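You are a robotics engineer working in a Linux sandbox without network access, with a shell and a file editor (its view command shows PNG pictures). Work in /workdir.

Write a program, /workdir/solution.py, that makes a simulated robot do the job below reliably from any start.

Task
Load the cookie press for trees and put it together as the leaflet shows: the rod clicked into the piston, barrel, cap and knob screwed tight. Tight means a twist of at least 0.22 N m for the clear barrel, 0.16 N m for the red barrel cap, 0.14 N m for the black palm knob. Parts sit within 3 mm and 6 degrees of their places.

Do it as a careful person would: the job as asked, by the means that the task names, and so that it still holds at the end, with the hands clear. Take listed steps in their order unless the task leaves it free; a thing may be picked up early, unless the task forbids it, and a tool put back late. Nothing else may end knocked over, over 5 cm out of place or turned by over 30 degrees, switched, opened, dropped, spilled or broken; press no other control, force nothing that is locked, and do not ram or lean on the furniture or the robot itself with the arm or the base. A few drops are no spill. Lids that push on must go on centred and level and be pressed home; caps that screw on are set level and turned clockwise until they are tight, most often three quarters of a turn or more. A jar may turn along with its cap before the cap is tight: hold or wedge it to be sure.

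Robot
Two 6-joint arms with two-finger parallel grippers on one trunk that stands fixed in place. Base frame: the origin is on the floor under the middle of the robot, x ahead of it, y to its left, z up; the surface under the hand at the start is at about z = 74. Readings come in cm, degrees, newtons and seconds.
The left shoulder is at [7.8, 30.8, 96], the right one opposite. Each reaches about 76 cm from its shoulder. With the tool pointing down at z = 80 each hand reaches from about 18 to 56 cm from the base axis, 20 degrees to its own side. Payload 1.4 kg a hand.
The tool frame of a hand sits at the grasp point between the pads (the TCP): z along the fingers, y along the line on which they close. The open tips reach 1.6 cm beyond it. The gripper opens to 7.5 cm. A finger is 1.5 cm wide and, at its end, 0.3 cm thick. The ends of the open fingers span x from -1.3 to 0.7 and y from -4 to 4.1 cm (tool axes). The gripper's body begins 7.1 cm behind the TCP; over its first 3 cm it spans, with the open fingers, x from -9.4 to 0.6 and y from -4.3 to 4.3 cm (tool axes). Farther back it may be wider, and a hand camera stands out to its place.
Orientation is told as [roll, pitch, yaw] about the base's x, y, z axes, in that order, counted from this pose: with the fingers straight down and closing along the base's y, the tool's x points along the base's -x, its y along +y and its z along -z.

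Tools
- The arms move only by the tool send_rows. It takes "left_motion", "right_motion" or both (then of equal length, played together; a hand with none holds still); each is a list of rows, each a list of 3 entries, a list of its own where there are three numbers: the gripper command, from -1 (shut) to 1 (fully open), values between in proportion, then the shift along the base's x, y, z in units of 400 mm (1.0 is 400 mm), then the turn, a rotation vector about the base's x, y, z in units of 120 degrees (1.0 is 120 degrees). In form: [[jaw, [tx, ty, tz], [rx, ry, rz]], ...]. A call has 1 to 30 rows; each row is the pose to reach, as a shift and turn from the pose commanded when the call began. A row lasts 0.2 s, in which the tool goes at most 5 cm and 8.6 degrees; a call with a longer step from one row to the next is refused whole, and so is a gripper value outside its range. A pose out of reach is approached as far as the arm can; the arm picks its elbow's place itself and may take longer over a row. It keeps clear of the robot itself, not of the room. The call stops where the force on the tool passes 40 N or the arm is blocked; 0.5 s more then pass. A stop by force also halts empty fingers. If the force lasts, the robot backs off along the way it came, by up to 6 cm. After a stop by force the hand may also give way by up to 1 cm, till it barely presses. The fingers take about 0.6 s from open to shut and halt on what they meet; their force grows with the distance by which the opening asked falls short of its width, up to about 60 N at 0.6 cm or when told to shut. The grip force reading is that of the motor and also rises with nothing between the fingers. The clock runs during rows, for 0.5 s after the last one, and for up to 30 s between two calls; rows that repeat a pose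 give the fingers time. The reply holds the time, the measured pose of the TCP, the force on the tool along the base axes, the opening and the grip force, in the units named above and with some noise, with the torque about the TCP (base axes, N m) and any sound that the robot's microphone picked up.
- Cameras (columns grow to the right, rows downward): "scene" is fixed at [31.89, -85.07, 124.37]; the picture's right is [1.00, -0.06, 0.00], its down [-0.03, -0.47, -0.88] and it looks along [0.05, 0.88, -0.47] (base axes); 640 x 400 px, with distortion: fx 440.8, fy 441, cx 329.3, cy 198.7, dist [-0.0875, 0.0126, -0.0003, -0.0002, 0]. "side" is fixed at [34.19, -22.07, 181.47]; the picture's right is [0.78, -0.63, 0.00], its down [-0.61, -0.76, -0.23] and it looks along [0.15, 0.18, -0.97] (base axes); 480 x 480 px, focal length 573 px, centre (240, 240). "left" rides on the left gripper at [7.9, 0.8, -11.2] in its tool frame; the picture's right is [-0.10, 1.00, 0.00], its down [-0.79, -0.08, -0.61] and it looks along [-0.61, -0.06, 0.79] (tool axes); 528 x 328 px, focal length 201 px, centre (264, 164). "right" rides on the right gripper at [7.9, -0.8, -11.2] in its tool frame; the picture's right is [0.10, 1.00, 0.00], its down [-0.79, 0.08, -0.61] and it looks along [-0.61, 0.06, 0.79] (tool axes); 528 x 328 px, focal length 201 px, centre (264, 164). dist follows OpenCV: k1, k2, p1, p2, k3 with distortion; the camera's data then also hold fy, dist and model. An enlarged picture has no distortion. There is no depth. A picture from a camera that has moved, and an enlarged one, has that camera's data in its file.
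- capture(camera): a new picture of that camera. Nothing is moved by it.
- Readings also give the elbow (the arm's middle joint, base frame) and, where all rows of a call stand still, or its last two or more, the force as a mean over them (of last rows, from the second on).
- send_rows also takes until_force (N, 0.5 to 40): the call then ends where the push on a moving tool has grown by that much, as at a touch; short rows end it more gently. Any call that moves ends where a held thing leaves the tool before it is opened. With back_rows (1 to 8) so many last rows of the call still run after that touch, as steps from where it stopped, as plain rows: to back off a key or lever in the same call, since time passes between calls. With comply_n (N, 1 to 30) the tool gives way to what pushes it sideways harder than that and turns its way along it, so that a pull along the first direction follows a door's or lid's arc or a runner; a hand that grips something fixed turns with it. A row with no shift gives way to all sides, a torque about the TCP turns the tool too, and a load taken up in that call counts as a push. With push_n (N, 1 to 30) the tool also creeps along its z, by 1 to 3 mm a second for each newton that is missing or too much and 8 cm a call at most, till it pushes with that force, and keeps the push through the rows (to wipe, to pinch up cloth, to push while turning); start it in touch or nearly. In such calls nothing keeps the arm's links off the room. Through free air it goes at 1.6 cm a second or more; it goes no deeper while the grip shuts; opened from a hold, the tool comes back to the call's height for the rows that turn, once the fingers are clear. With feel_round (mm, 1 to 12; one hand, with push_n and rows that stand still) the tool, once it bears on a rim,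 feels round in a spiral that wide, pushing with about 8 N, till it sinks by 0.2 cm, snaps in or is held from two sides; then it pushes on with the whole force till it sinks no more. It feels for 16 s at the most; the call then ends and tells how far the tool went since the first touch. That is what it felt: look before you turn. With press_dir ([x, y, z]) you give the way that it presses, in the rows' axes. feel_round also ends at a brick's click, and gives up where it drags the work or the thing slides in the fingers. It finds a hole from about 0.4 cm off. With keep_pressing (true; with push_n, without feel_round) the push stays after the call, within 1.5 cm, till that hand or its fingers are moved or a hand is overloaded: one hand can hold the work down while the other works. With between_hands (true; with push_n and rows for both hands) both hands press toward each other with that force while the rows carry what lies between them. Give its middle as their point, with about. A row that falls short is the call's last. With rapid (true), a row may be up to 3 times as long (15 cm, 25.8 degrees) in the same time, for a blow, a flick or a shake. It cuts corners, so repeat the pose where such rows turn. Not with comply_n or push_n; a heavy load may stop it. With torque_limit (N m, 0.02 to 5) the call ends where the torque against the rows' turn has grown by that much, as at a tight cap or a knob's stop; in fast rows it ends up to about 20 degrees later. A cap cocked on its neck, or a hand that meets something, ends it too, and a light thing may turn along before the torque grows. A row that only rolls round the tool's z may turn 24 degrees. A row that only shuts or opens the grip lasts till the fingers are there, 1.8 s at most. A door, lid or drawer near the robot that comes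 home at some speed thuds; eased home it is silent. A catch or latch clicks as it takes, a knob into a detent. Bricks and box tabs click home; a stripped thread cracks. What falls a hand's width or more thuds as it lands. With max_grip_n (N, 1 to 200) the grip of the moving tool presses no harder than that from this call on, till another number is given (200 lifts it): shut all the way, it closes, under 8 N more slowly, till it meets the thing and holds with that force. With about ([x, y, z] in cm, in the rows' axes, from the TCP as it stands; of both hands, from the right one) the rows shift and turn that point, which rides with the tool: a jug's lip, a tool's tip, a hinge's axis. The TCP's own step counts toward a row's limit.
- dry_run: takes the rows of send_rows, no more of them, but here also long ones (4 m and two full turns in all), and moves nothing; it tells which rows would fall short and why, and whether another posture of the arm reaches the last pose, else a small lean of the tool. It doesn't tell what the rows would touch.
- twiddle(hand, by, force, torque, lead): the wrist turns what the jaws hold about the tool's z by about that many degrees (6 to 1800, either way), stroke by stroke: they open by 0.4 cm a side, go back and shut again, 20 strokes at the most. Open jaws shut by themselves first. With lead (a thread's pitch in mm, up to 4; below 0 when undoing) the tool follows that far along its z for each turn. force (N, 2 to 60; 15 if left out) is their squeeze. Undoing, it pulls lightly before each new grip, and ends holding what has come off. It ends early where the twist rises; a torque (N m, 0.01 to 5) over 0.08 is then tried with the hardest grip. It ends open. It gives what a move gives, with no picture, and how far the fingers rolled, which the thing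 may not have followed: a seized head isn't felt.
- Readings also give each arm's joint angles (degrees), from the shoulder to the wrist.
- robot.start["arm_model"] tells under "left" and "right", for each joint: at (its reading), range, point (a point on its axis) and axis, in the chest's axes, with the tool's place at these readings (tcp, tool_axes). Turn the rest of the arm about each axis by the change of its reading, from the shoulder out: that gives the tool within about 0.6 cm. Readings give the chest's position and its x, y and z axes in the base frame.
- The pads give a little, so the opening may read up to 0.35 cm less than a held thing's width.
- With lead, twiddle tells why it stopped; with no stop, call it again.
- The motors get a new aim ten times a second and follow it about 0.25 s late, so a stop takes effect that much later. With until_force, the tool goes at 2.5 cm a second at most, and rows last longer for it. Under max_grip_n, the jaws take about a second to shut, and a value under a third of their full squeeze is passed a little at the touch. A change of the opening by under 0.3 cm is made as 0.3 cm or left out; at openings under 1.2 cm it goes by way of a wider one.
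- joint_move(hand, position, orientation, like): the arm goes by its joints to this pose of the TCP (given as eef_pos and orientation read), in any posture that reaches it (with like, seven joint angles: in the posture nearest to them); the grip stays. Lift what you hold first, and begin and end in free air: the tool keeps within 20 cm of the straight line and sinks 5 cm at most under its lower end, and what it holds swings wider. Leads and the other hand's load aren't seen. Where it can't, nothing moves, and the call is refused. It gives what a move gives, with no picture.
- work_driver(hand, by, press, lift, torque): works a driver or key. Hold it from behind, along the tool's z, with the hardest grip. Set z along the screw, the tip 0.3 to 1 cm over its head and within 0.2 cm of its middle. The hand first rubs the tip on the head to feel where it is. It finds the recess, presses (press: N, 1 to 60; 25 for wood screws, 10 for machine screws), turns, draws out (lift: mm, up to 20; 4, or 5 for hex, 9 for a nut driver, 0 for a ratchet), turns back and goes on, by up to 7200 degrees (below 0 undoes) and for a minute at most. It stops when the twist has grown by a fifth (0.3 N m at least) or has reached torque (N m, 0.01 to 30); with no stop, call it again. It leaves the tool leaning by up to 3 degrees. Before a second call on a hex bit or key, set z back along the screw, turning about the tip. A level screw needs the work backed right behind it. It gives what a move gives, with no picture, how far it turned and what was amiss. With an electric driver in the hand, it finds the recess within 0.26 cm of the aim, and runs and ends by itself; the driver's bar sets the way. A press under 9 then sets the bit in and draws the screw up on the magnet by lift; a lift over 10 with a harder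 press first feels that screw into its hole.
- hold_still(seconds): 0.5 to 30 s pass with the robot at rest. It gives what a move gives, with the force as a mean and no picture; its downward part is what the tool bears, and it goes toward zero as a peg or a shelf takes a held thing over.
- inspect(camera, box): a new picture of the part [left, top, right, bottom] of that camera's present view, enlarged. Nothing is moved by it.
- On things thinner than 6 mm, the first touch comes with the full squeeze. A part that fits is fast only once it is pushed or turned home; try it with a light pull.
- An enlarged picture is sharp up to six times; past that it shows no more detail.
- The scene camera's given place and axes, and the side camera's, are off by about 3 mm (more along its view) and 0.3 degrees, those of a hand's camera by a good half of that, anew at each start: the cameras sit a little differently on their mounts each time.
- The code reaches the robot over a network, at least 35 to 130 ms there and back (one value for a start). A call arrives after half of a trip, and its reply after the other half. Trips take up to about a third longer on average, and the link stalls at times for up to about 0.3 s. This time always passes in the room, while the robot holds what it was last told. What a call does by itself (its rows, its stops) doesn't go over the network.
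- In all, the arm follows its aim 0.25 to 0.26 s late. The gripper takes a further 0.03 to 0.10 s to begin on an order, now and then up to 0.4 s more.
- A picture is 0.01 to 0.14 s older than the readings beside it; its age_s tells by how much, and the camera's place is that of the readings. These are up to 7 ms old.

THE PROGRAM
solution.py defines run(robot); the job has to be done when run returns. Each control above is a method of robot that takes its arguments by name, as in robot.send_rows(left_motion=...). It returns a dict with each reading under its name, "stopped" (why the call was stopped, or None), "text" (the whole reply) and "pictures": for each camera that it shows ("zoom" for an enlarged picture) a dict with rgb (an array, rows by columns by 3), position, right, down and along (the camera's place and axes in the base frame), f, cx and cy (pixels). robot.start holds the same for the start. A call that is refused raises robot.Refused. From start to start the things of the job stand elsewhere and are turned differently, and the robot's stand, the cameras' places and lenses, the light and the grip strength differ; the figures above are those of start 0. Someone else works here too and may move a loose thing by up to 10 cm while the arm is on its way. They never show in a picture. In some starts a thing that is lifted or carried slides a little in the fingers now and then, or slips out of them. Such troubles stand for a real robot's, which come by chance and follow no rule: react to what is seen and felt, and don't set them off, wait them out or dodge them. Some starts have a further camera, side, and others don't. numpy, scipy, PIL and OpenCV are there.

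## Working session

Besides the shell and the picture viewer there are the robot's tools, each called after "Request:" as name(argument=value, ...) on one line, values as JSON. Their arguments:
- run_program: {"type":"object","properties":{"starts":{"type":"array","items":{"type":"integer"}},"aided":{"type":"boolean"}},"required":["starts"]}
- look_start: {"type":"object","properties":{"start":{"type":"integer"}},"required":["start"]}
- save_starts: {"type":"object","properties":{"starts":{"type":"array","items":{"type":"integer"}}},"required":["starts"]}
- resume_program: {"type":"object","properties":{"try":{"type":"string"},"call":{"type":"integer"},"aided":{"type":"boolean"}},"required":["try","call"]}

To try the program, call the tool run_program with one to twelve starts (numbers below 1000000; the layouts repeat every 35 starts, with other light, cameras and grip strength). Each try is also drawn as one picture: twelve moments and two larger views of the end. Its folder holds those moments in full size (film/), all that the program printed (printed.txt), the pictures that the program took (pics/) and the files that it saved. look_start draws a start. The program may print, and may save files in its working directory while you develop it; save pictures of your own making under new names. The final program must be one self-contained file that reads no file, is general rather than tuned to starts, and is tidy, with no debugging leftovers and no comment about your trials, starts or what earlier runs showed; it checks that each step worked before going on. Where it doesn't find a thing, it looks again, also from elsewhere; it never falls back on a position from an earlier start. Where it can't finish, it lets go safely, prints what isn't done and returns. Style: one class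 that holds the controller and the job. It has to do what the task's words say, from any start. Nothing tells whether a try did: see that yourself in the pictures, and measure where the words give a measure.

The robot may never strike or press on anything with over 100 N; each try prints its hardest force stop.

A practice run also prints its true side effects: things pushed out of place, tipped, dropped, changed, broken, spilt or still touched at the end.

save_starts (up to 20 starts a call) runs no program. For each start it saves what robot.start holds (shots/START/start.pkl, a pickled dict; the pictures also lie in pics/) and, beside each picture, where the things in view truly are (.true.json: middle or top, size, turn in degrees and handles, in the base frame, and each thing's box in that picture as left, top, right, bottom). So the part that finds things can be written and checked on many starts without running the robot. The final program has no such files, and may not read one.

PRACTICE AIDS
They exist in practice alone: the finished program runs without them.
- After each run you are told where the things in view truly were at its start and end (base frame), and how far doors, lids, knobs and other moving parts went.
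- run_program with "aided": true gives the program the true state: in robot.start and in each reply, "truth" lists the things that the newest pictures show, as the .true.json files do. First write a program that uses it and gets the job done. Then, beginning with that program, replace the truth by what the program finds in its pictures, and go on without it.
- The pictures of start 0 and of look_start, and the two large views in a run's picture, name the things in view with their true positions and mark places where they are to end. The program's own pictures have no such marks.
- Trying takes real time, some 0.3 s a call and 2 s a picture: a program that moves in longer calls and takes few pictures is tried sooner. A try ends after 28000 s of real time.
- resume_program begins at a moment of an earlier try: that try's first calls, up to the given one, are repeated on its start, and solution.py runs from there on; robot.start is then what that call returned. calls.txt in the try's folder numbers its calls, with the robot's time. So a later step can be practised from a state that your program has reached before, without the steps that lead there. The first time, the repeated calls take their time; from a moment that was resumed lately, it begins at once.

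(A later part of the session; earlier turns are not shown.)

```bash
cd /workdir; cat src/p6_grasp.py
```

```text
    # ---- taking and setting down

    def merits(self, hand, pose, grip, opening, rise, ignore):
        """How well the hand can come down by the rise to each spin of a grip on a part."""
        p, R = spun(pose, grip, SPINS)
        raised = grounding(p, R, opening)
        stages = [joint_readings(self.arms[hand], p + np.outer(raised + share * rise, UP), R)
                  for share in (0, 0.4, 1)]
        leeway = np.min([self.leeway(hand, *stage) for stage in stages], 0)
        merit, usable = np.full(len(SPINS), -np.inf), np.flatnonzero(leeway > 3)
        if len(usable):
            spheres, ignore = hand_spheres(opening), [other_hand(hand), *ignore]
            gap = np.min([self.clearance(hand, angles[usable], spheres, ignore) for angles, _ in stages], 0)
            merit[usable] = (np.where(gap > 0.1, 2 * np.sqrt(np.clip(gap, 0, 2.5)), -np.inf)
                             + np.minimum(leeway[usable], 20) / 10
                             - abs(stages[0][0][usable, 4:]).sum(1) / 3)
        return merit - 4 * raised

    def stance(self, hand, pose, hold, opening, rise, ignore):
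        """The merit of the best way to have a part at this pose with this hold, and the tool's
        pose in the part's frame for it."""
        merit = self.merits(hand, pose, invert(hold), opening, rise, ignore)
        return merit.max(), turned(invert(hold), np.zeros(3), turn(SPINS[merit.argmax()] * UP))

    def choose(self, name, pose, choices, goals):
        """The best hand and hold to take a part from this pose to one of the goals, or None.
        A goal is a pose, the rise above it that is needed, and the parts to be ignored there."""
        fit, plans = FITS[name], []
        ends = [pose, upended(SHAPES[name], pose)][:1 + fit.two_way]
        if name == "barrel":
            ends = [end for end in ends if end[1][:, 2] @ self.barrel_top > -0.3]
        near = self.stack(name) + {"rod": ["holder"], "barrel": ["ring", "disc"]}.get(name, [])
        opening = min(fit.width + 2, FULL_OPENING)
        for hand in HANDS:
            for rank, hold in enumerate(choices):
                takes = [self.stance(hand, end, hold, opening, 5, near) + (end,) for end in ends]
                merit, grip, end = max(takes, key=lambda take: take[0])
                for goal in goals if merit > -np.inf else ():
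                    there = self.stance(hand, goal[0], hold, fit.width + 1, goal[1], [name] + goal[2])[0]
                    plans.append(Record(merit=merit + there - 0.3 * rank, hand=hand, grip=grip,
                                        pose=end, opening=opening, near=near))
        return best(plans)

    def check(self, camera, *names):
        """Makes sure that a loose part or a stack is still about where it was, and measures it."""
        root, results = self.root(names[0]), []
        for eye, doubt in ((camera, 0.05), (camera, 0.5), ("scene", 0)):
            if doubt < 0.5 or missed(results):
                self.loosen(root, np.array([1, 1, 0.2, 0.03, 0.03, 0.1]) * doubt)
                results += [self.look(eye, name) for name in names]
            if True in results:
                return
        if missed(results):
            self.lose(root)
            raise Trouble(f"the {names[0]} is not where it was")

    def check_load(self, hand):
        """Measures how the held part sits in the fingers, in which it may have slid."""
        name = self.arms[hand].held
        for doubt in (0.04, 0.5):
            self.loosen(name, [doubt, 0.02, doubt, 0.005, doubt / 3, 0.005])
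            if any([self.look(hand, part) for part in self.stack(name)]):
                return
        raise Trouble(f"the {name} is not seen in the {hand} hand")

    def clasp(self, hand, width, squeeze):
        """Shuts the fingers on something that should be so wide."""
        arm = self.arms[hand]
        self.set_jaw(hand, 0, squeeze)
        if abs(arm.opening - width) > 0.45:
            raise Trouble(f"the {hand} hand shut to {arm.opening} cm instead of {width}")
        arm.width = arm.opening

    def take(self, name, plan):
        """Picks a part up as planned, looking at it anew on the way down."""
        hand, fit, frame = plan.hand, FITS[name], self.frames[name]
        frame.pose = plan.pose

        def above(rise):
            pose = compose(self.pose(name), plan.grip)
            return shifted(pose, (rise + grounding(*pose, plan.opening)) * UP)

        self.park(other_hand(hand))
        self.set_jaw(hand, plan.opening)
        self.travel(hand, above(5))
        self.scan(hand)
        if self.frames[name] is not frame or not frame.shape:
            raise Trouble(f"the {name} has been moved")
        self.check(hand, name)
        self.look("scene", name)
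        if self.clearance(hand, self.line(hand, above(5), above(0)), self.carried(hand), plan.near).min() < -0.3:
            raise Trouble(f"something is in the way to the {name}")
        self.glide(hand, above(1.2))
        self.check(hand, name)
        self.glide(hand, above(0), 0.6)
        self.settle(hand, above(0), 0.15, 1.5 if name in ("disc", "piston", "cap") else 0.5)
        if grounding(*above(-0.1), plan.opening) > 0.09:
            self.push(hand, 3)
        self.clasp(hand, fit.width, fit.squeeze)
        self.relax(hand)
        self.lift(hand, name, 5)

    def lift(self, hand, name, rise):
        """Lifts a part or a stack that the fingers have shut on."""
        self.attach(name, hand)
        self.arms[hand].held = name
        self.loosen(name, [0.1, 0.15, 0.1, 2 * DEG, 2 * DEG, 2 * DEG])
        self.shift(hand, rise * UP)
        self.check_load(hand)

    def let_go(self, hand, margin=1.2):
        """Opens the fingers by the margin; what they held stays where it is."""
        arm = self.arms[hand]
        self.relax(hand)
        if arm.held:
            self.attach(arm.held, None)
            self.loosen(arm.held, [0.15, 0.15, 0.1, DEG, DEG, DEG])
            arm.held = None
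        self.set_jaw(hand, arm.opening + margin)

    def holding(self, hand, point, axis=UP):
        """The tool's pose that puts the held part's foot at the point, with its axis as given."""
        p, R = self.pose(self.arms[hand].held)
        return shifted(turned(self.pose(hand), p, swing(R[:, 2], axis)), point - p)

    def bring(self, hand, goal, rise, ignore):
        """Carries the held part to so high above the goal."""
        arm = self.arms[hand]
        merit, grip = self.stance(hand, goal, self.frames[arm.held].pose, arm.width + 1, rise, ignore)
        if merit == -np.inf:
            raise Trouble(f"the {hand} hand can't bring the {arm.held} to its place")
        self.travel(hand, shifted(compose(goal, grip), rise * UP))
        self.check_load(hand)

    def set_down(self, hand, goal):
        """Puts the held part on the table at the goal."""
        arm, name, axis = self.arms[hand], self.arms[hand].held, goal[1][:, 2]
        self.bring(hand, shifted(goal, 0.5 * UP), 3, [])
        self.glide(hand, self.holding(hand, goal[0] + 0.8 * UP, axis))
        self.check_load(hand)
        for _ in range(6):
            self.glide(hand, self.holding(hand, goal[0] - 0.25 * UP, axis), 0.4)
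            if arm.force[2] > 1.5:
                break
        self.let_go(hand, 2)
        self.add(name, None, (np.r_[self.pose(name)[0][:2], goal[0][2]], goal[1]),
                 [0.3, 0.3, 0.03, 0.004, 0.004, 0.06 * (abs(axis[2]) < 0.5)])
        if name == "barrel" and self.barrel_top.any():
            self.barrel_top = axis
        self.retreat(hand)
        self.check(hand, *self.stack(name))

    def layovers(self, name):
        """Poses in which a part can rest on the free table."""
        shape, poses = SHAPES[name], []
        for spot in self.free_spots(name, 8):
            poses.append((spot, np.eye(3)))
            for axis in heading(np.arange(0, 360, 45) * DEG) if name == "barrel" else ():
                poses.append((spot + shape.radius * UP - axis * shape.height / 2, along(axis)))
        return [pose for pose in poses
                if self.gap_at(body_spheres(shape, pose)[:, :3], self.stack(name)).min() > 1.5]

    def onward(self, name, pose, goal):
        """The merit of the best way on from a layover to the goal."""
        top, self.barrel_top = self.barrel_top, pose[1][:, 2] * self.barrel_top.any()
        plan = self.choose(name, pose, FITS[name].good, [goal])
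        self.barrel_top = top
        return plan.merit if plan else -np.inf

    def serves(self, hand, goal):
        """Whether the part sits in the fingers in a way in which it can be brought to the goal."""
        arm = self.arms[hand]
        shape, hold = SHAPES[arm.held], self.frames[arm.held].pose
        return (any(np.linalg.norm(middle(shape, hold) - middle(shape, good)) < 1.5
                    and angle_between(hold[1][:, 2], good[1][:, 2]) < 20 * DEG
                    for good in FITS[arm.held].good)
                and self.stance(hand, goal[0], hold, arm.width + 1, *goal[1:])[0] > -np.inf)

    def put_aside(self, hand, goal):
        """Sets the held part down where it can be taken with a better hold or by the other hand."""
        arm, plans = self.arms[hand], []
        for pose in self.layovers(arm.held):
            merit = self.stance(hand, shifted(pose, 0.5 * UP), self.frames[arm.held].pose, arm.width + 2, 3, [])[0]
            if merit > -np.inf:
                plans.append(Record(merit=merit + max(self.onward(arm.held, pose, goal), -20), pose=pose))
        if not plans:
            raise Trouble(f"the {hand} hand can't set the {arm.held} down")
        self.set_down(hand, best(plans).pose)

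    def fetch(self, name, goal):
        """Gets a part into a hand that can take it to the goal, if need be by way of the table."""
        for _ in range(7):
            hand = self.root(name)
            if hand in HANDS and self.serves(hand, goal):
                return hand
            if hand in HANDS:
                self.put_aside(hand, goal)
                continue
            self.find(name)
            plan = self.choose(name, self.pose(name), FITS[name].good, [goal]) or self.choose(
                name, self.pose(name), FITS[name].spare,
                [(pose, 3, []) for pose in self.layovers(name) if self.onward(name, pose, goal) > -np.inf])
            if not plan:
                break
            self.take(name, plan)
        raise Trouble(f"no hand can take the {name}")
```

```bash
cd /workdir; cat src/p3_space.py src/p4_core.py
```

```text
# ---------------------------------------------------------------- room to move

def hand_spheres(opening):
    """Spheres (x, y, z, radius) that fill the gripper, in the tool's frame."""
    spheres = [(x, y, -8.3, 1.3) for x in (-8.2, -5.6, -3.2, -0.6) for y in (-4, -2, 0, 2, 4)]
    spheres += [(x, y, -6.3, 0.9) for x in (-8.5, -0.2) for y in (-2.4, -1.2, 0, 1.2, 2.4)]
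    spheres += [(-4.4, 0, z, 3.3) for z in (-11.5, -14, -16.6, -19)]
    spheres += [(x, 0, -12, 1) for x in (0, 2, 4, 6)] + [(8.9, y, -12.3, 1.8) for y in (-0.8, 0.8)]
    for z in (1.45, 0.8, 0, -1, -2, -3, -4, -5, -6.5):
        back = np.interp(z, [-5, -4, -2, 0, TIP], [-9.5, -6.8, -3.8, -2, -0.5])
        r = np.interp(z, [-5, TIP], [1.1, 0.15])
        for x in np.linspace(back + r, 0.7 - r, int(2 - back / 1.4)):
            spheres += [(x, side * (opening / 2 + r), z, r) for side in (1, -1)]
    return np.array(spheres)


def grounding(p, R, opening):
    """How far tool poses are raised to keep the fingertips just off the table."""
    corners = np.array([(x, side * opening / 2, TIP) for x in (-0.5, 0.7) for side in (1, -1)])
    return np.clip(TABLE_Z + 0.15 - p[..., 2] - (R[..., 2, :] @ corners.T).min(-1), 0, 0.9)


def body_spheres(shape, pose):
    """Small spheres all round a body."""
    rim = (shape.radius - 0.3) * heading(np.arange(10) * np.pi / 5)
    heights = np.linspace(0.15, shape.height - 0.15, int(2 + shape.height / 2))
    points = (rim + heights[:, None, None] * UP).reshape(-1, 3)
    return np.c_[points @ pose[1].T + pose[0], np.full(len(points), 0.3)]


def arm_spheres(arm, angles, carried):
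    """Centres and radii of the spheres on the tool and along the links, for many joint readings."""
    chain = linkage(arm, angles + joint_errors(arm, angles)[0])
    _, shoulder, elbow, knuckle, wrist, _ = np.moveaxis(chain.points, -2, 0)
    links = [a + share * (b - a) for a, b, count in ((elbow, knuckle, 6), (elbow, shoulder, 2))
             for share in np.linspace(0.4 if count == 2 else 0, 0.6 if count == 2 else 1, count)]
    links += [wrist + 6.5 * chain.axes[:, 4]]
    centres = np.concatenate([chain.p[:, None] + carried[:, :3] @ chain.R.transpose(0, 2, 1),
                              np.stack(links, 1)], 1)
    centres = (centres - arm.foot) @ turn(arm.error[21:]).T + arm.foot + arm.error[18:21]
    return centres, np.r_[carried[:, 3], [4.3] * len(links)]


def gaps_to(spheres, centres, radii):
    """The least gap between the spheres of an arm that stands and each of many sets of spheres."""
    apart, nearest = cKDTree(spheres[0][0]).query(centres, distance_upper_bound=14)
    return (apart - np.r_[spheres[1], 0][nearest] - radii).min(1)


def box(centre, axes, half):
    return Record(centre=np.array(centre, float), axes=axes, half=np.array(half, float))


def bulk(shape, pose):
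    return box(middle(shape, pose), pose[1], shape.half)


def distance(solid, points):
    """Signed distance from a box, or from a cylinder if it has only two half sizes."""
    local = abs((points - solid.centre) @ solid.axes)
    if len(solid.half) == 2:
        local = np.stack([np.hypot(local[..., 0], local[..., 1]), local[..., 2]], -1)
    over = local - solid.half
    return np.sqrt((np.maximum(over, 0) ** 2).sum(-1)) + np.minimum(over.max(-1), 0)


TORSO = box([0, 0, 45], np.eye(3), [13.5, 40, 47.5])
TORSO_BLOCK = slab((0, -13.5, 13.5, -40, 40), (92.5, -13.5, 13.5, -40, 40))


def other_hand(hand):
    return HANDS[1 - HANDS.index(hand)]


def station(hand, x, y, z, yaw, tilt):
    """A tool pose, given for the left hand with its angles in degrees, and mirrored for the right."""
    side = 1 if hand == "left" else -1
    return np.array([x, side * y, z], float), turn(side * yaw * DEG * UP) @ turn([0, -tilt * DEG, 0]) @ TOOL_DOWN


HOME = (26, 38, 106, 10, 20)
LOOKOUTS = [(27, 26, 100, -10, 0), (36, 24, 106, -15, 30), (36, 10, 104, -20, 16), (42, 36, 100, 10, 12)]


def gripped(height, depth, tilt):
    """A part's pose in the tool's frame. Its axis at this height lies so deep beyond the TCP, and
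    the tool leans from straight down that axis by the tilt, in degrees, camera side down."""
    R = TOOL_DOWN @ turn([0, tilt * DEG, 0])
    return depth * UP - height * R[:, 2], R


def holds(height, depth, *tilts):
    return [gripped(height, depth, tilt) for tilt in tilts]


def spun(pose, grip, angles):
    """Tool poses for a grip, given in a part's frame, turned by these angles about its axis."""
    spins = pose[1] @ turn(np.outer(angles, UP))
    return pose[0] + spins @ grip[0], spins @ grip[1]


SPINS = np.arange(-180, 180, 7.5) * DEG


def best(plans):
    return max((plan for plan in plans if plan.merit > -np.inf), key=lambda plan: plan.merit, default=None)


def widest_arc(free, doors):
    """The widest unbroken run of free spins that has a door, which is a spin with a merit."""
    labels = ndimage.label(free)[0]
    runs = [labels == label for label in set(labels[free & (doors > -np.inf)])]
    return best(Record(merit=np.ptp(SPINS[run]), arc=SPINS[run][[0, -1]], door=SPINS[run][doors[run].argmax()])
                for run in runs if np.ptp(SPINS[run]) > 40 * DEG)


# ---------------------------------------------------------------- what goes where

def fitting(guide, entry, seat, width, squeeze, good, spare=(), rim=None, two_way=False):
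    """A part goes in along the axis of its guide, meets it with its foot at the entry height and
    comes to rest at the seat. It is so wide where it is held. With the good holds it can be
    fitted, with the spare ones only moved; the fingers have to stay above the rim."""
    return Record(guide=guide, entry=entry, seat=seat, width=width, squeeze=squeeze, good=good,
                  spare=good + list(spare), rim=rim, two_way=two_way)


FITS = {
    "ring": fitting(None, 0, 0, 5.9, 30, holds(1.8, 0.6, 0, 15, 30, -15), holds(2.2, 0.6, 42)),
    "disc": fitting("ring", 2.6, 1.2, 5.0, 20, holds(0.15, 1.4, 0) + holds(0.15, 1.1, 15, 30),
                    holds(0.15, 1.0, 42), rim=2.6, two_way=True),
    "barrel": fitting("ring", 2.6, 2.1, 5.05, 35, holds(7.5, 0.3, 60, 45, 70),
                      holds(7.5, 0.3, -45, -60) + holds(5, 0.3, 90) + holds(2.5, 0.3, 120, 135, -120),
                      two_way=True),
    "dough": fitting("barrel", 10, 0, 4.1, 3, holds(6.2, 1.6, 0, 15) + holds(6.6, 1, 30, 45, -45),
                     holds(3.8, 0.5, 60, 90, -60, -90), rim=10, two_way=True),
    "piston": fitting("barrel", 10, 7.6, 1.9, 25, holds(1, 1.6, 0) + holds(1.3, 1.3, 15, 30),
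                      holds(1.6, 1.1, 42), rim=9.4),
    "rod": fitting("piston", 2.2, 0.8, 1.1, 60,
                   holds(8, 0.5, 0, 15, 30, -20) + holds(8, 1.2, 45, 60, -60)),
    "cap": fitting("rod", 11, 1.0, 5.9, 40, holds(0.55, 1.5, -13), holds(0.9, 1.1, 0, 15, 30, 42)),
    "collar": fitting("rod", 11, 2.5, 2.1, 20,
                      holds(1.2, 1.4, 0, -15) + holds(1.4, 1.2, 15, 30) + holds(1.2, 1.1, 55, -55),
                      holds(1.5, 1, 42), rim=5.4, two_way=True),
    "knob": fitting("rod", 11, 10.5, 4.05, 40, holds(1.9, 0.8, 15, 0, 30), holds(1.9, 0.7, 42)),
}


def thread(base, seat, pitch, turns, hold, twist, pushes, steadying=()):
    """A part screws down to the seat on its base, and is tight when the wrist feels this twist,
    in N m, under the last of the pushes. Either that push keeps the stack from turning on the
    table, or the other hand steadies the base with one of the holds given."""
    return Record(base=base, seat=seat, pitch=pitch, turns=turns, grip=invert(hold), twist=twist,
                  pushes=pushes, steadying=steadying)


THREADS = {
    "barrel": thread("ring", 1.5, 0.2, 3, gripped(9, 0, 0), 0.24, (18, 26, 31)),
    "cap": thread("barrel", 8.8, 0.2, 3, gripped(0.55, 1.5, -13), 0.19, (17, 24)),
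    "knob": thread("rod", 9.82, 0.13, 5.8, gripped(1.9, 0.8, 15), 0.19, (4,), holds(7, 0.9, -72, -65, -80)),
}

# ---------------------------------------------------------------- the controller and the job

class CookiePress:
    """Finds the parts, keeps track of them and puts the press together with both arms."""

    def __init__(self, robot):
        self.robot = robot
        self.cov = np.zeros((0, 0))
        self.table = np.zeros(GRID.shape[:2], bool)
        self.fallen, self.last_seen = set(), {}
        self.barrel_top = np.zeros(3)  # the way its upper end points, once that has been felt
        self.turns_left = {}
        self.arms, self.frames = {}, {}
        for hand in HANDS:
            arm = arm_geometry(robot.start["arm_model"][hand], robot.start["chest position"])
            arm.error, arm.slot = ARM_TYPICAL.copy(), self.new_slot(ARM_SPREAD)
            arm.angles, arm.jaw, arm.held = None, 1.0, None
            self.arms[hand] = arm
        self.note(robot.start)
        for arm in self.arms.values():
            arm.aim = arm.angles
        for camera, picture in robot.start["pictures"].items():
            view = as_view(picture)
            if camera in HANDS:
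                mount = compose(invert(self.arms[camera].read), view.pose)
                self.add(camera + " camera", camera, mount, [0.18] * 3 + [0.2 * DEG] * 3)
            else:
                self.add(camera + " camera", None, view.pose, [0.4] * 3 + [0.3 * DEG] * 3)
            frame = self.frames[camera + " camera"]
            frame.mount, frame.view = frame.pose, view

    # ---- the filter

    def new_slot(self, spread):
        size = len(self.cov)
        self.cov = np.pad(self.cov, (0, len(spread)))
        self.cov[size:, size:] = np.diag(np.square(spread))
        return slice(size, len(self.cov))

    def add(self, name, parent, pose, spread):
        """Starts to track a frame afresh; its pose and spread are given in its parent's frame."""
        slot = self.frames[name].slot if name in self.frames else self.new_slot(spread)
        self.cov[slot], self.cov[:, slot] = 0, 0
        self.frames[name] = Record(parent=parent, pose=pose, slot=slot, shape=SHAPES.get(name))
        self.loosen(name, spread)

    def forget(self, name):
        """Stops tracking a thing."""
        self.attach(name, None)
        self.frames[name].shape = None

    def lose(self, name):
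        """A thing is no longer where it was thought to be, but it is likely to be near."""
        self.last_seen[name] = self.pose(name)[0]
        self.forget(name)

    def loosen(self, name, spread):
        slot = self.frames[name].slot
        self.cov[slot, slot] += np.diag(np.square(spread))

    def locate(self, name):
        """A frame's pose in the room, and how small changes of the filter's state move it."""
        jacobian = np.zeros((6, len(self.cov)))
        if name is None:
            return (np.zeros(3), np.eye(3)), jacobian
        if name in HANDS:
            arm = self.arms[name]
            pose, jacobian[:, arm.slot] = true_tool(arm, arm.angles)
            return pose, jacobian
        frame = self.frames[name]
        base, jacobian = self.locate(frame.parent)
        pose = compose(base, frame.pose)
        jacobian = lever(pose[0] - base[0]) @ jacobian
        jacobian[:, frame.slot] += both(base[1])
        return pose, jacobian

    def pose(self, name):
        return self.locate(name)[0]

    def root(self, name):
        """The part at the bottom of a part's stack, or the hand that holds that stack."""
        parent = self.frames[name].parent if name in self.frames else None
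        return self.root(parent) if parent else name

    def relation(self, name, other):
        """How the filter's state moves a frame against another one, in the room's axes."""
        (pose, jacobian), (base, base_jacobian) = self.locate(name), self.locate(other)
        return jacobian - lever(pose[0] - base[0]) @ base_jacobian

    def attach(self, name, parent):
        """From now on the frame moves with this parent."""
        frame, base = self.frames[name], self.pose(parent)
        change = np.eye(len(self.cov))
        change[frame.slot] = both(base[1].T) @ self.relation(name, parent)
        frame.pose, frame.parent = compose(invert(base), self.pose(name)), parent
        self.cov = change @ self.cov @ change.T

    def correct(self, rows, values, noise):
        """Takes in the measurement that rows times the state's error comes to these values."""
        gain = np.linalg.solve(rows @ self.cov @ rows.T + noise, rows @ self.cov).T
        self.cov = self.cov - gain @ rows @ self.cov
        self.cov = (self.cov + self.cov.T) / 2
        change = gain @ values
        for arm in self.arms.values():
            arm.error += change[arm.slot]
        for frame in self.frames.values():
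            frame.pose = nudged(frame.pose, change[frame.slot])

    def note(self, reply):
        """Keeps a reply's readings; the play in an arm that has moved is partly new."""
        self.reading = reply
        for hand, arm in self.arms.items():
            R = Rotation.from_euler("xyz", reply[hand + "_orientation"], degrees=True).as_matrix()
            arm.read = np.array(reply[hand + "_eef_pos"], float), R @ TOOL_DOWN
            arm.opening = reply[hand + "_gripper_width"]
            arm.force = np.array(reply[hand + "_contact_force"], float)
            arm.torque = np.array(reply[hand + "_wrist_torque"], float)
            angles, before = solve_joints(arm, *arm.read)[0], arm.angles
            moved = 0 if before is None else abs(angles - before).max()
            if moved > 0.15 * DEG:
                play = arm.slot.start + np.arange(12, 18)
                kept = 0.92 * np.exp(-moved / (20 * DEG))
                arm.error[12:18] *= kept
                self.cov[play] *= kept
                self.cov[:, play] *= kept
                self.cov[play, play] += (1 - kept ** 2) * PLAY ** 2
            arm.angles = angles

    # ---- looking

    def parts(self):
        """The things whose places are known."""
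        return [name for name, frame in self.frames.items() if frame.shape
                and (self.root(name) in HANDS or self.frames[self.root(name)].shape)]

    def stack(self, name):
        """A part and all that is joined to it."""
        return [other for other in self.parts() if self.root(other) == self.root(name)]

    def hidden(self, eye, points, name):
        """Which points other parts or the robot hide from the eye."""
        covered = pierced(TORSO_BLOCK, points, eye)
        for other in self.parts():
            if other != name:
                p, R = self.pose(other)
                covered |= blocked(SHAPES[other], (points - p) @ R, (eye - p) @ R)
        for hand, arm in self.arms.items():
            p, R = self.pose(hand)
            local, local_eye = (points - p) @ R, (eye - p) @ R
            covered |= pierced(PALM, local, local_eye) | pierced(WRIST, local, local_eye)
            for mirror in ([1, 1, 1], [1, -1, 1]):
                inner = [0, arm.opening / 2, 0]
                covered |= pierced(FINGER, local * mirror - inner, local_eye * mirror - inner)
            joints = linkage(arm, arm.angles).points
            covered |= grazed(np.linspace(joints[:4], joints[1:5], 7).reshape(-1, 3), 4.5, points, eye)
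        return covered

    def snap(self, camera, window=None):
        """A new picture, whole or of a window, placed where its camera truly is."""
        if window is None:
            picture = self.robot.capture(camera=camera)["pictures"][camera]
        else:
            picture = self.robot.inspect(camera=camera, box=window)["pictures"]["zoom"]
        view = as_view(picture)
        view.camera = camera + " camera"
        if camera in HANDS:
            read = compose(view.pose, invert(self.frames[view.camera].mount))
            self.arms[camera].angles = solve_joints(self.arms[camera], *read)[0]
        view.pose = self.pose(view.camera)
        return view

    def close_up(self, camera, name):
        """An enlarged picture of a part, or None if the camera can't see enough of it."""
        view, pose = self.frames[camera + " camera"].view, self.pose(name)
        view.pose = self.pose(camera + " camera")
        edges = visible_outline(view, SHAPES[name], pose,
                                lambda points: self.hidden(view.pose[0], points, name), 120)
        if edges.share < 0.35:
            return None
        relation, model = self.relation(name, camera + " camera"), edge_model(view, edges, pose)
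        motion = model.motion[..., :6] @ relation
        margin = 2 + 2.5 * np.sqrt(dot(motion @ self.cov, motion).mean(0))
        offsets = model.pixels - view.centre
        pixels = view.centre + offsets * (1 + view.bulge * dot(offsets, offsets)[:, None] / view.f ** 2)
        low, high = pixels.min(0) - margin, pixels.max(0) + margin
        extra = np.maximum(view.size / 6 - (high - low), 0) / 2
        window = np.r_[np.maximum(low - extra, 0), np.minimum(high + extra, view.size)]
        return self.snap(camera, [int(round(edge)) for edge in window])

    def fit(self, view, name):
        """How well a thing fits a picture near its expected place; None if it is out of sight."""
        view.pose, relation = self.pose(view.camera), self.relation(name, view.camera)
        return fit_outline(view, SHAPES[name], self.pose(name), relation @ self.cov @ relation.T,
                           lambda points: self.hidden(view.pose[0], points, name))

    def measure(self, view, name):
        """Corrects the filter by a thing in a picture. False if the picture does not show it
        where it should, None if it is out of sight."""
        fit = self.fit(view, name)
        if fit is None:
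            return None
        if fit.support < 0.45 + fit.surprise / 100 or name == "disc" and fit.match < 0.2:
            return False
        rows, values, noise = as_measurement(fit, self.pose(name)[0] - view.pose[0])
        self.correct(rows @ self.relation(name, view.camera), values, noise)
        return True

    def look(self, camera, name):
        view = self.close_up(camera, name)
        return view and self.measure(view, name)

    # ---- moving

    def play(self, hand, poses, start, **options):
        """Sends tool poses, as the arm reads them, as rows counted from the start pose.
        False if the arm is stopped or falls short."""
        arm = self.arms[hand]
        while poses:
            rows = []
            for p, R in poses[:30]:
                shift, spin = (p - start[0]) / 40, turn_vector(R @ start[1].T) / (120 * DEG)
                if np.linalg.norm(spin) > 1.4:
                    break
                rows.append([float(arm.jaw), shift.tolist(), spin.tolist()])
            self.note(self.robot.send_rows(**{hand + "_motion": rows}, **options))
            done = self.mind_aim(hand, [start] + poses[:len(rows)])
            self.mind_load(hand)
            if not done:
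                return False
            start, poses = poses[len(rows) - 1], poses[len(rows):]
        return True

    def mind_aim(self, hand, poses):
        """Keeps account of where the arm is told to be. False if it has not got through the poses."""
        arm, start, end = self.arms[hand], poses[0], poses[-1]
        short = re.search(r"out of reach.*?row (\d+).*?short by ([\d.]+) cm", self.reading["text"])
        if short:
            before, end = poses[int(short[1]) - 1:int(short[1]) + 1]
            end = blend(end, before, min(float(short[2]) / np.linalg.norm(end[0] - before[0] + 1e-6), 1))
        told = linkage(arm, arm.aim)
        arm.aim = solve_joints(arm, told.p + end[0] - start[0], end[1] @ start[1].T @ told.R)[0]
        if self.reading["stopped"]:
            arm.aim = arm.angles
        give = pressing(arm, arm.angles, -UP) - arm.angles
        if (arm.aim - arm.angles) @ (give / GIVE) / (give @ (give / GIVE)) > arm.force[2] + 12:
            arm.aim = arm.angles + arm.force[2] * give  # an overload has made the robot give up its push
        return not (short or self.reading["stopped"])

    def mind_load(self, hand):
        """Notices when a part has left the fingers."""
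        arm = self.arms[hand]
        if arm.held and self.reading["stopped"]:
            self.note(self.robot.hold_still(seconds=1))
        if arm.held and arm.opening < 0.75 * arm.width:
            name, arm.held = arm.held, None
            self.lose(name)
            self.fallen.add(name)
            raise Trouble(f"the {name} slipped out of the {hand} hand")

    def follow(self, hand, path, pace, **options):
        """Goes through closely spaced joint readings by about pace cm a row. False if stopped."""
        arm = self.arms[hand]
        chain = linkage(arm, path)
        start = chain.p[0], chain.R[0]
        turns = np.linalg.norm(turn_vector(chain.R[1:] @ chain.R[:-1].transpose(0, 2, 1)), axis=1)
        steps = np.maximum(np.linalg.norm(np.diff(chain.p, axis=0), axis=1) / pace, turns / (7.5 * DEG))
        progress = np.r_[0, np.cumsum(steps + 1e-9)]
        rows = np.arange(int(progress[-1] + 2.5))
        speed = np.minimum(np.minimum(rows + 1, rows[::-1] + 1) / 2.2, 1)
        marks = np.cumsum(speed) / speed.sum() * progress[-1]
        chain = linkage(arm, np.stack([np.interp(marks, progress, a) for a in path.T], 1))
        return self.play(hand, list(zip(chain.p, chain.R)), start, **options)

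    def line(self, hand, start, goal, count=12):
        """Joint readings along the straight way between two true poses."""
        p, R = zip(*(blend(start, goal, share) for share in np.linspace(0, 1, count)))
        return within_reach(self.arms[hand], np.array(p), np.array(R))

    def glide(self, hand, goal, pace=2.0, **options):
        return self.follow(hand, self.line(hand, self.pose(hand), goal), pace, **options)

    def shift(self, hand, by, pace=2.0, **options):
        return self.glide(hand, shifted(self.pose(hand), by), pace, **options)

    def settle(self, hand, goal, tolerance, vertical=0.4):
        """Works against the joints' friction till the tool is at the goal, or above it if it bears
        on something. Its height counts less."""
        for _ in range(10):
            miss = goal[0] - self.pose(hand)[0]
            if self.arms[hand].force[2] > 5:
                goal = shifted(goal, (0.1 - miss[2]) * UP)
                self.relax(hand)
            elif np.linalg.norm(miss * [1, 1, vertical]) < tolerance:
                break
            self.glide(hand, goal)

    def relax(self, hand):
        """Takes back whatever the arm has been told beyond the place where it is."""
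        arm = self.arms[hand]
        if arm.force[2] > 12:
            self.play(hand, [arm.read], arm.read)
        for limit in (0.8, 1.5, 1.5):
            if abs(arm.aim - arm.angles).max() > limit * DEG:
                self.follow(hand, np.linspace(arm.aim, arm.angles, 6), 2.5)

    def push(self, hand, force):
        """Presses straight down with about this force until the hand is relaxed."""
        arm = self.arms[hand]
        return self.follow(hand, np.linspace(arm.aim, pressing(arm, arm.angles, -force * UP), 6), 1.5)

    def set_jaw(self, hand, opening, force=None):
        """Opens or shuts the fingers where the hand stands."""
        arm = self.arms[hand]
        arm.jaw = 2 * min(opening, FULL_OPENING) / FULL_OPENING - 1
        self.play(hand, [arm.read] * 2, arm.read, **({"max_grip_n": force} if force else {}))
```

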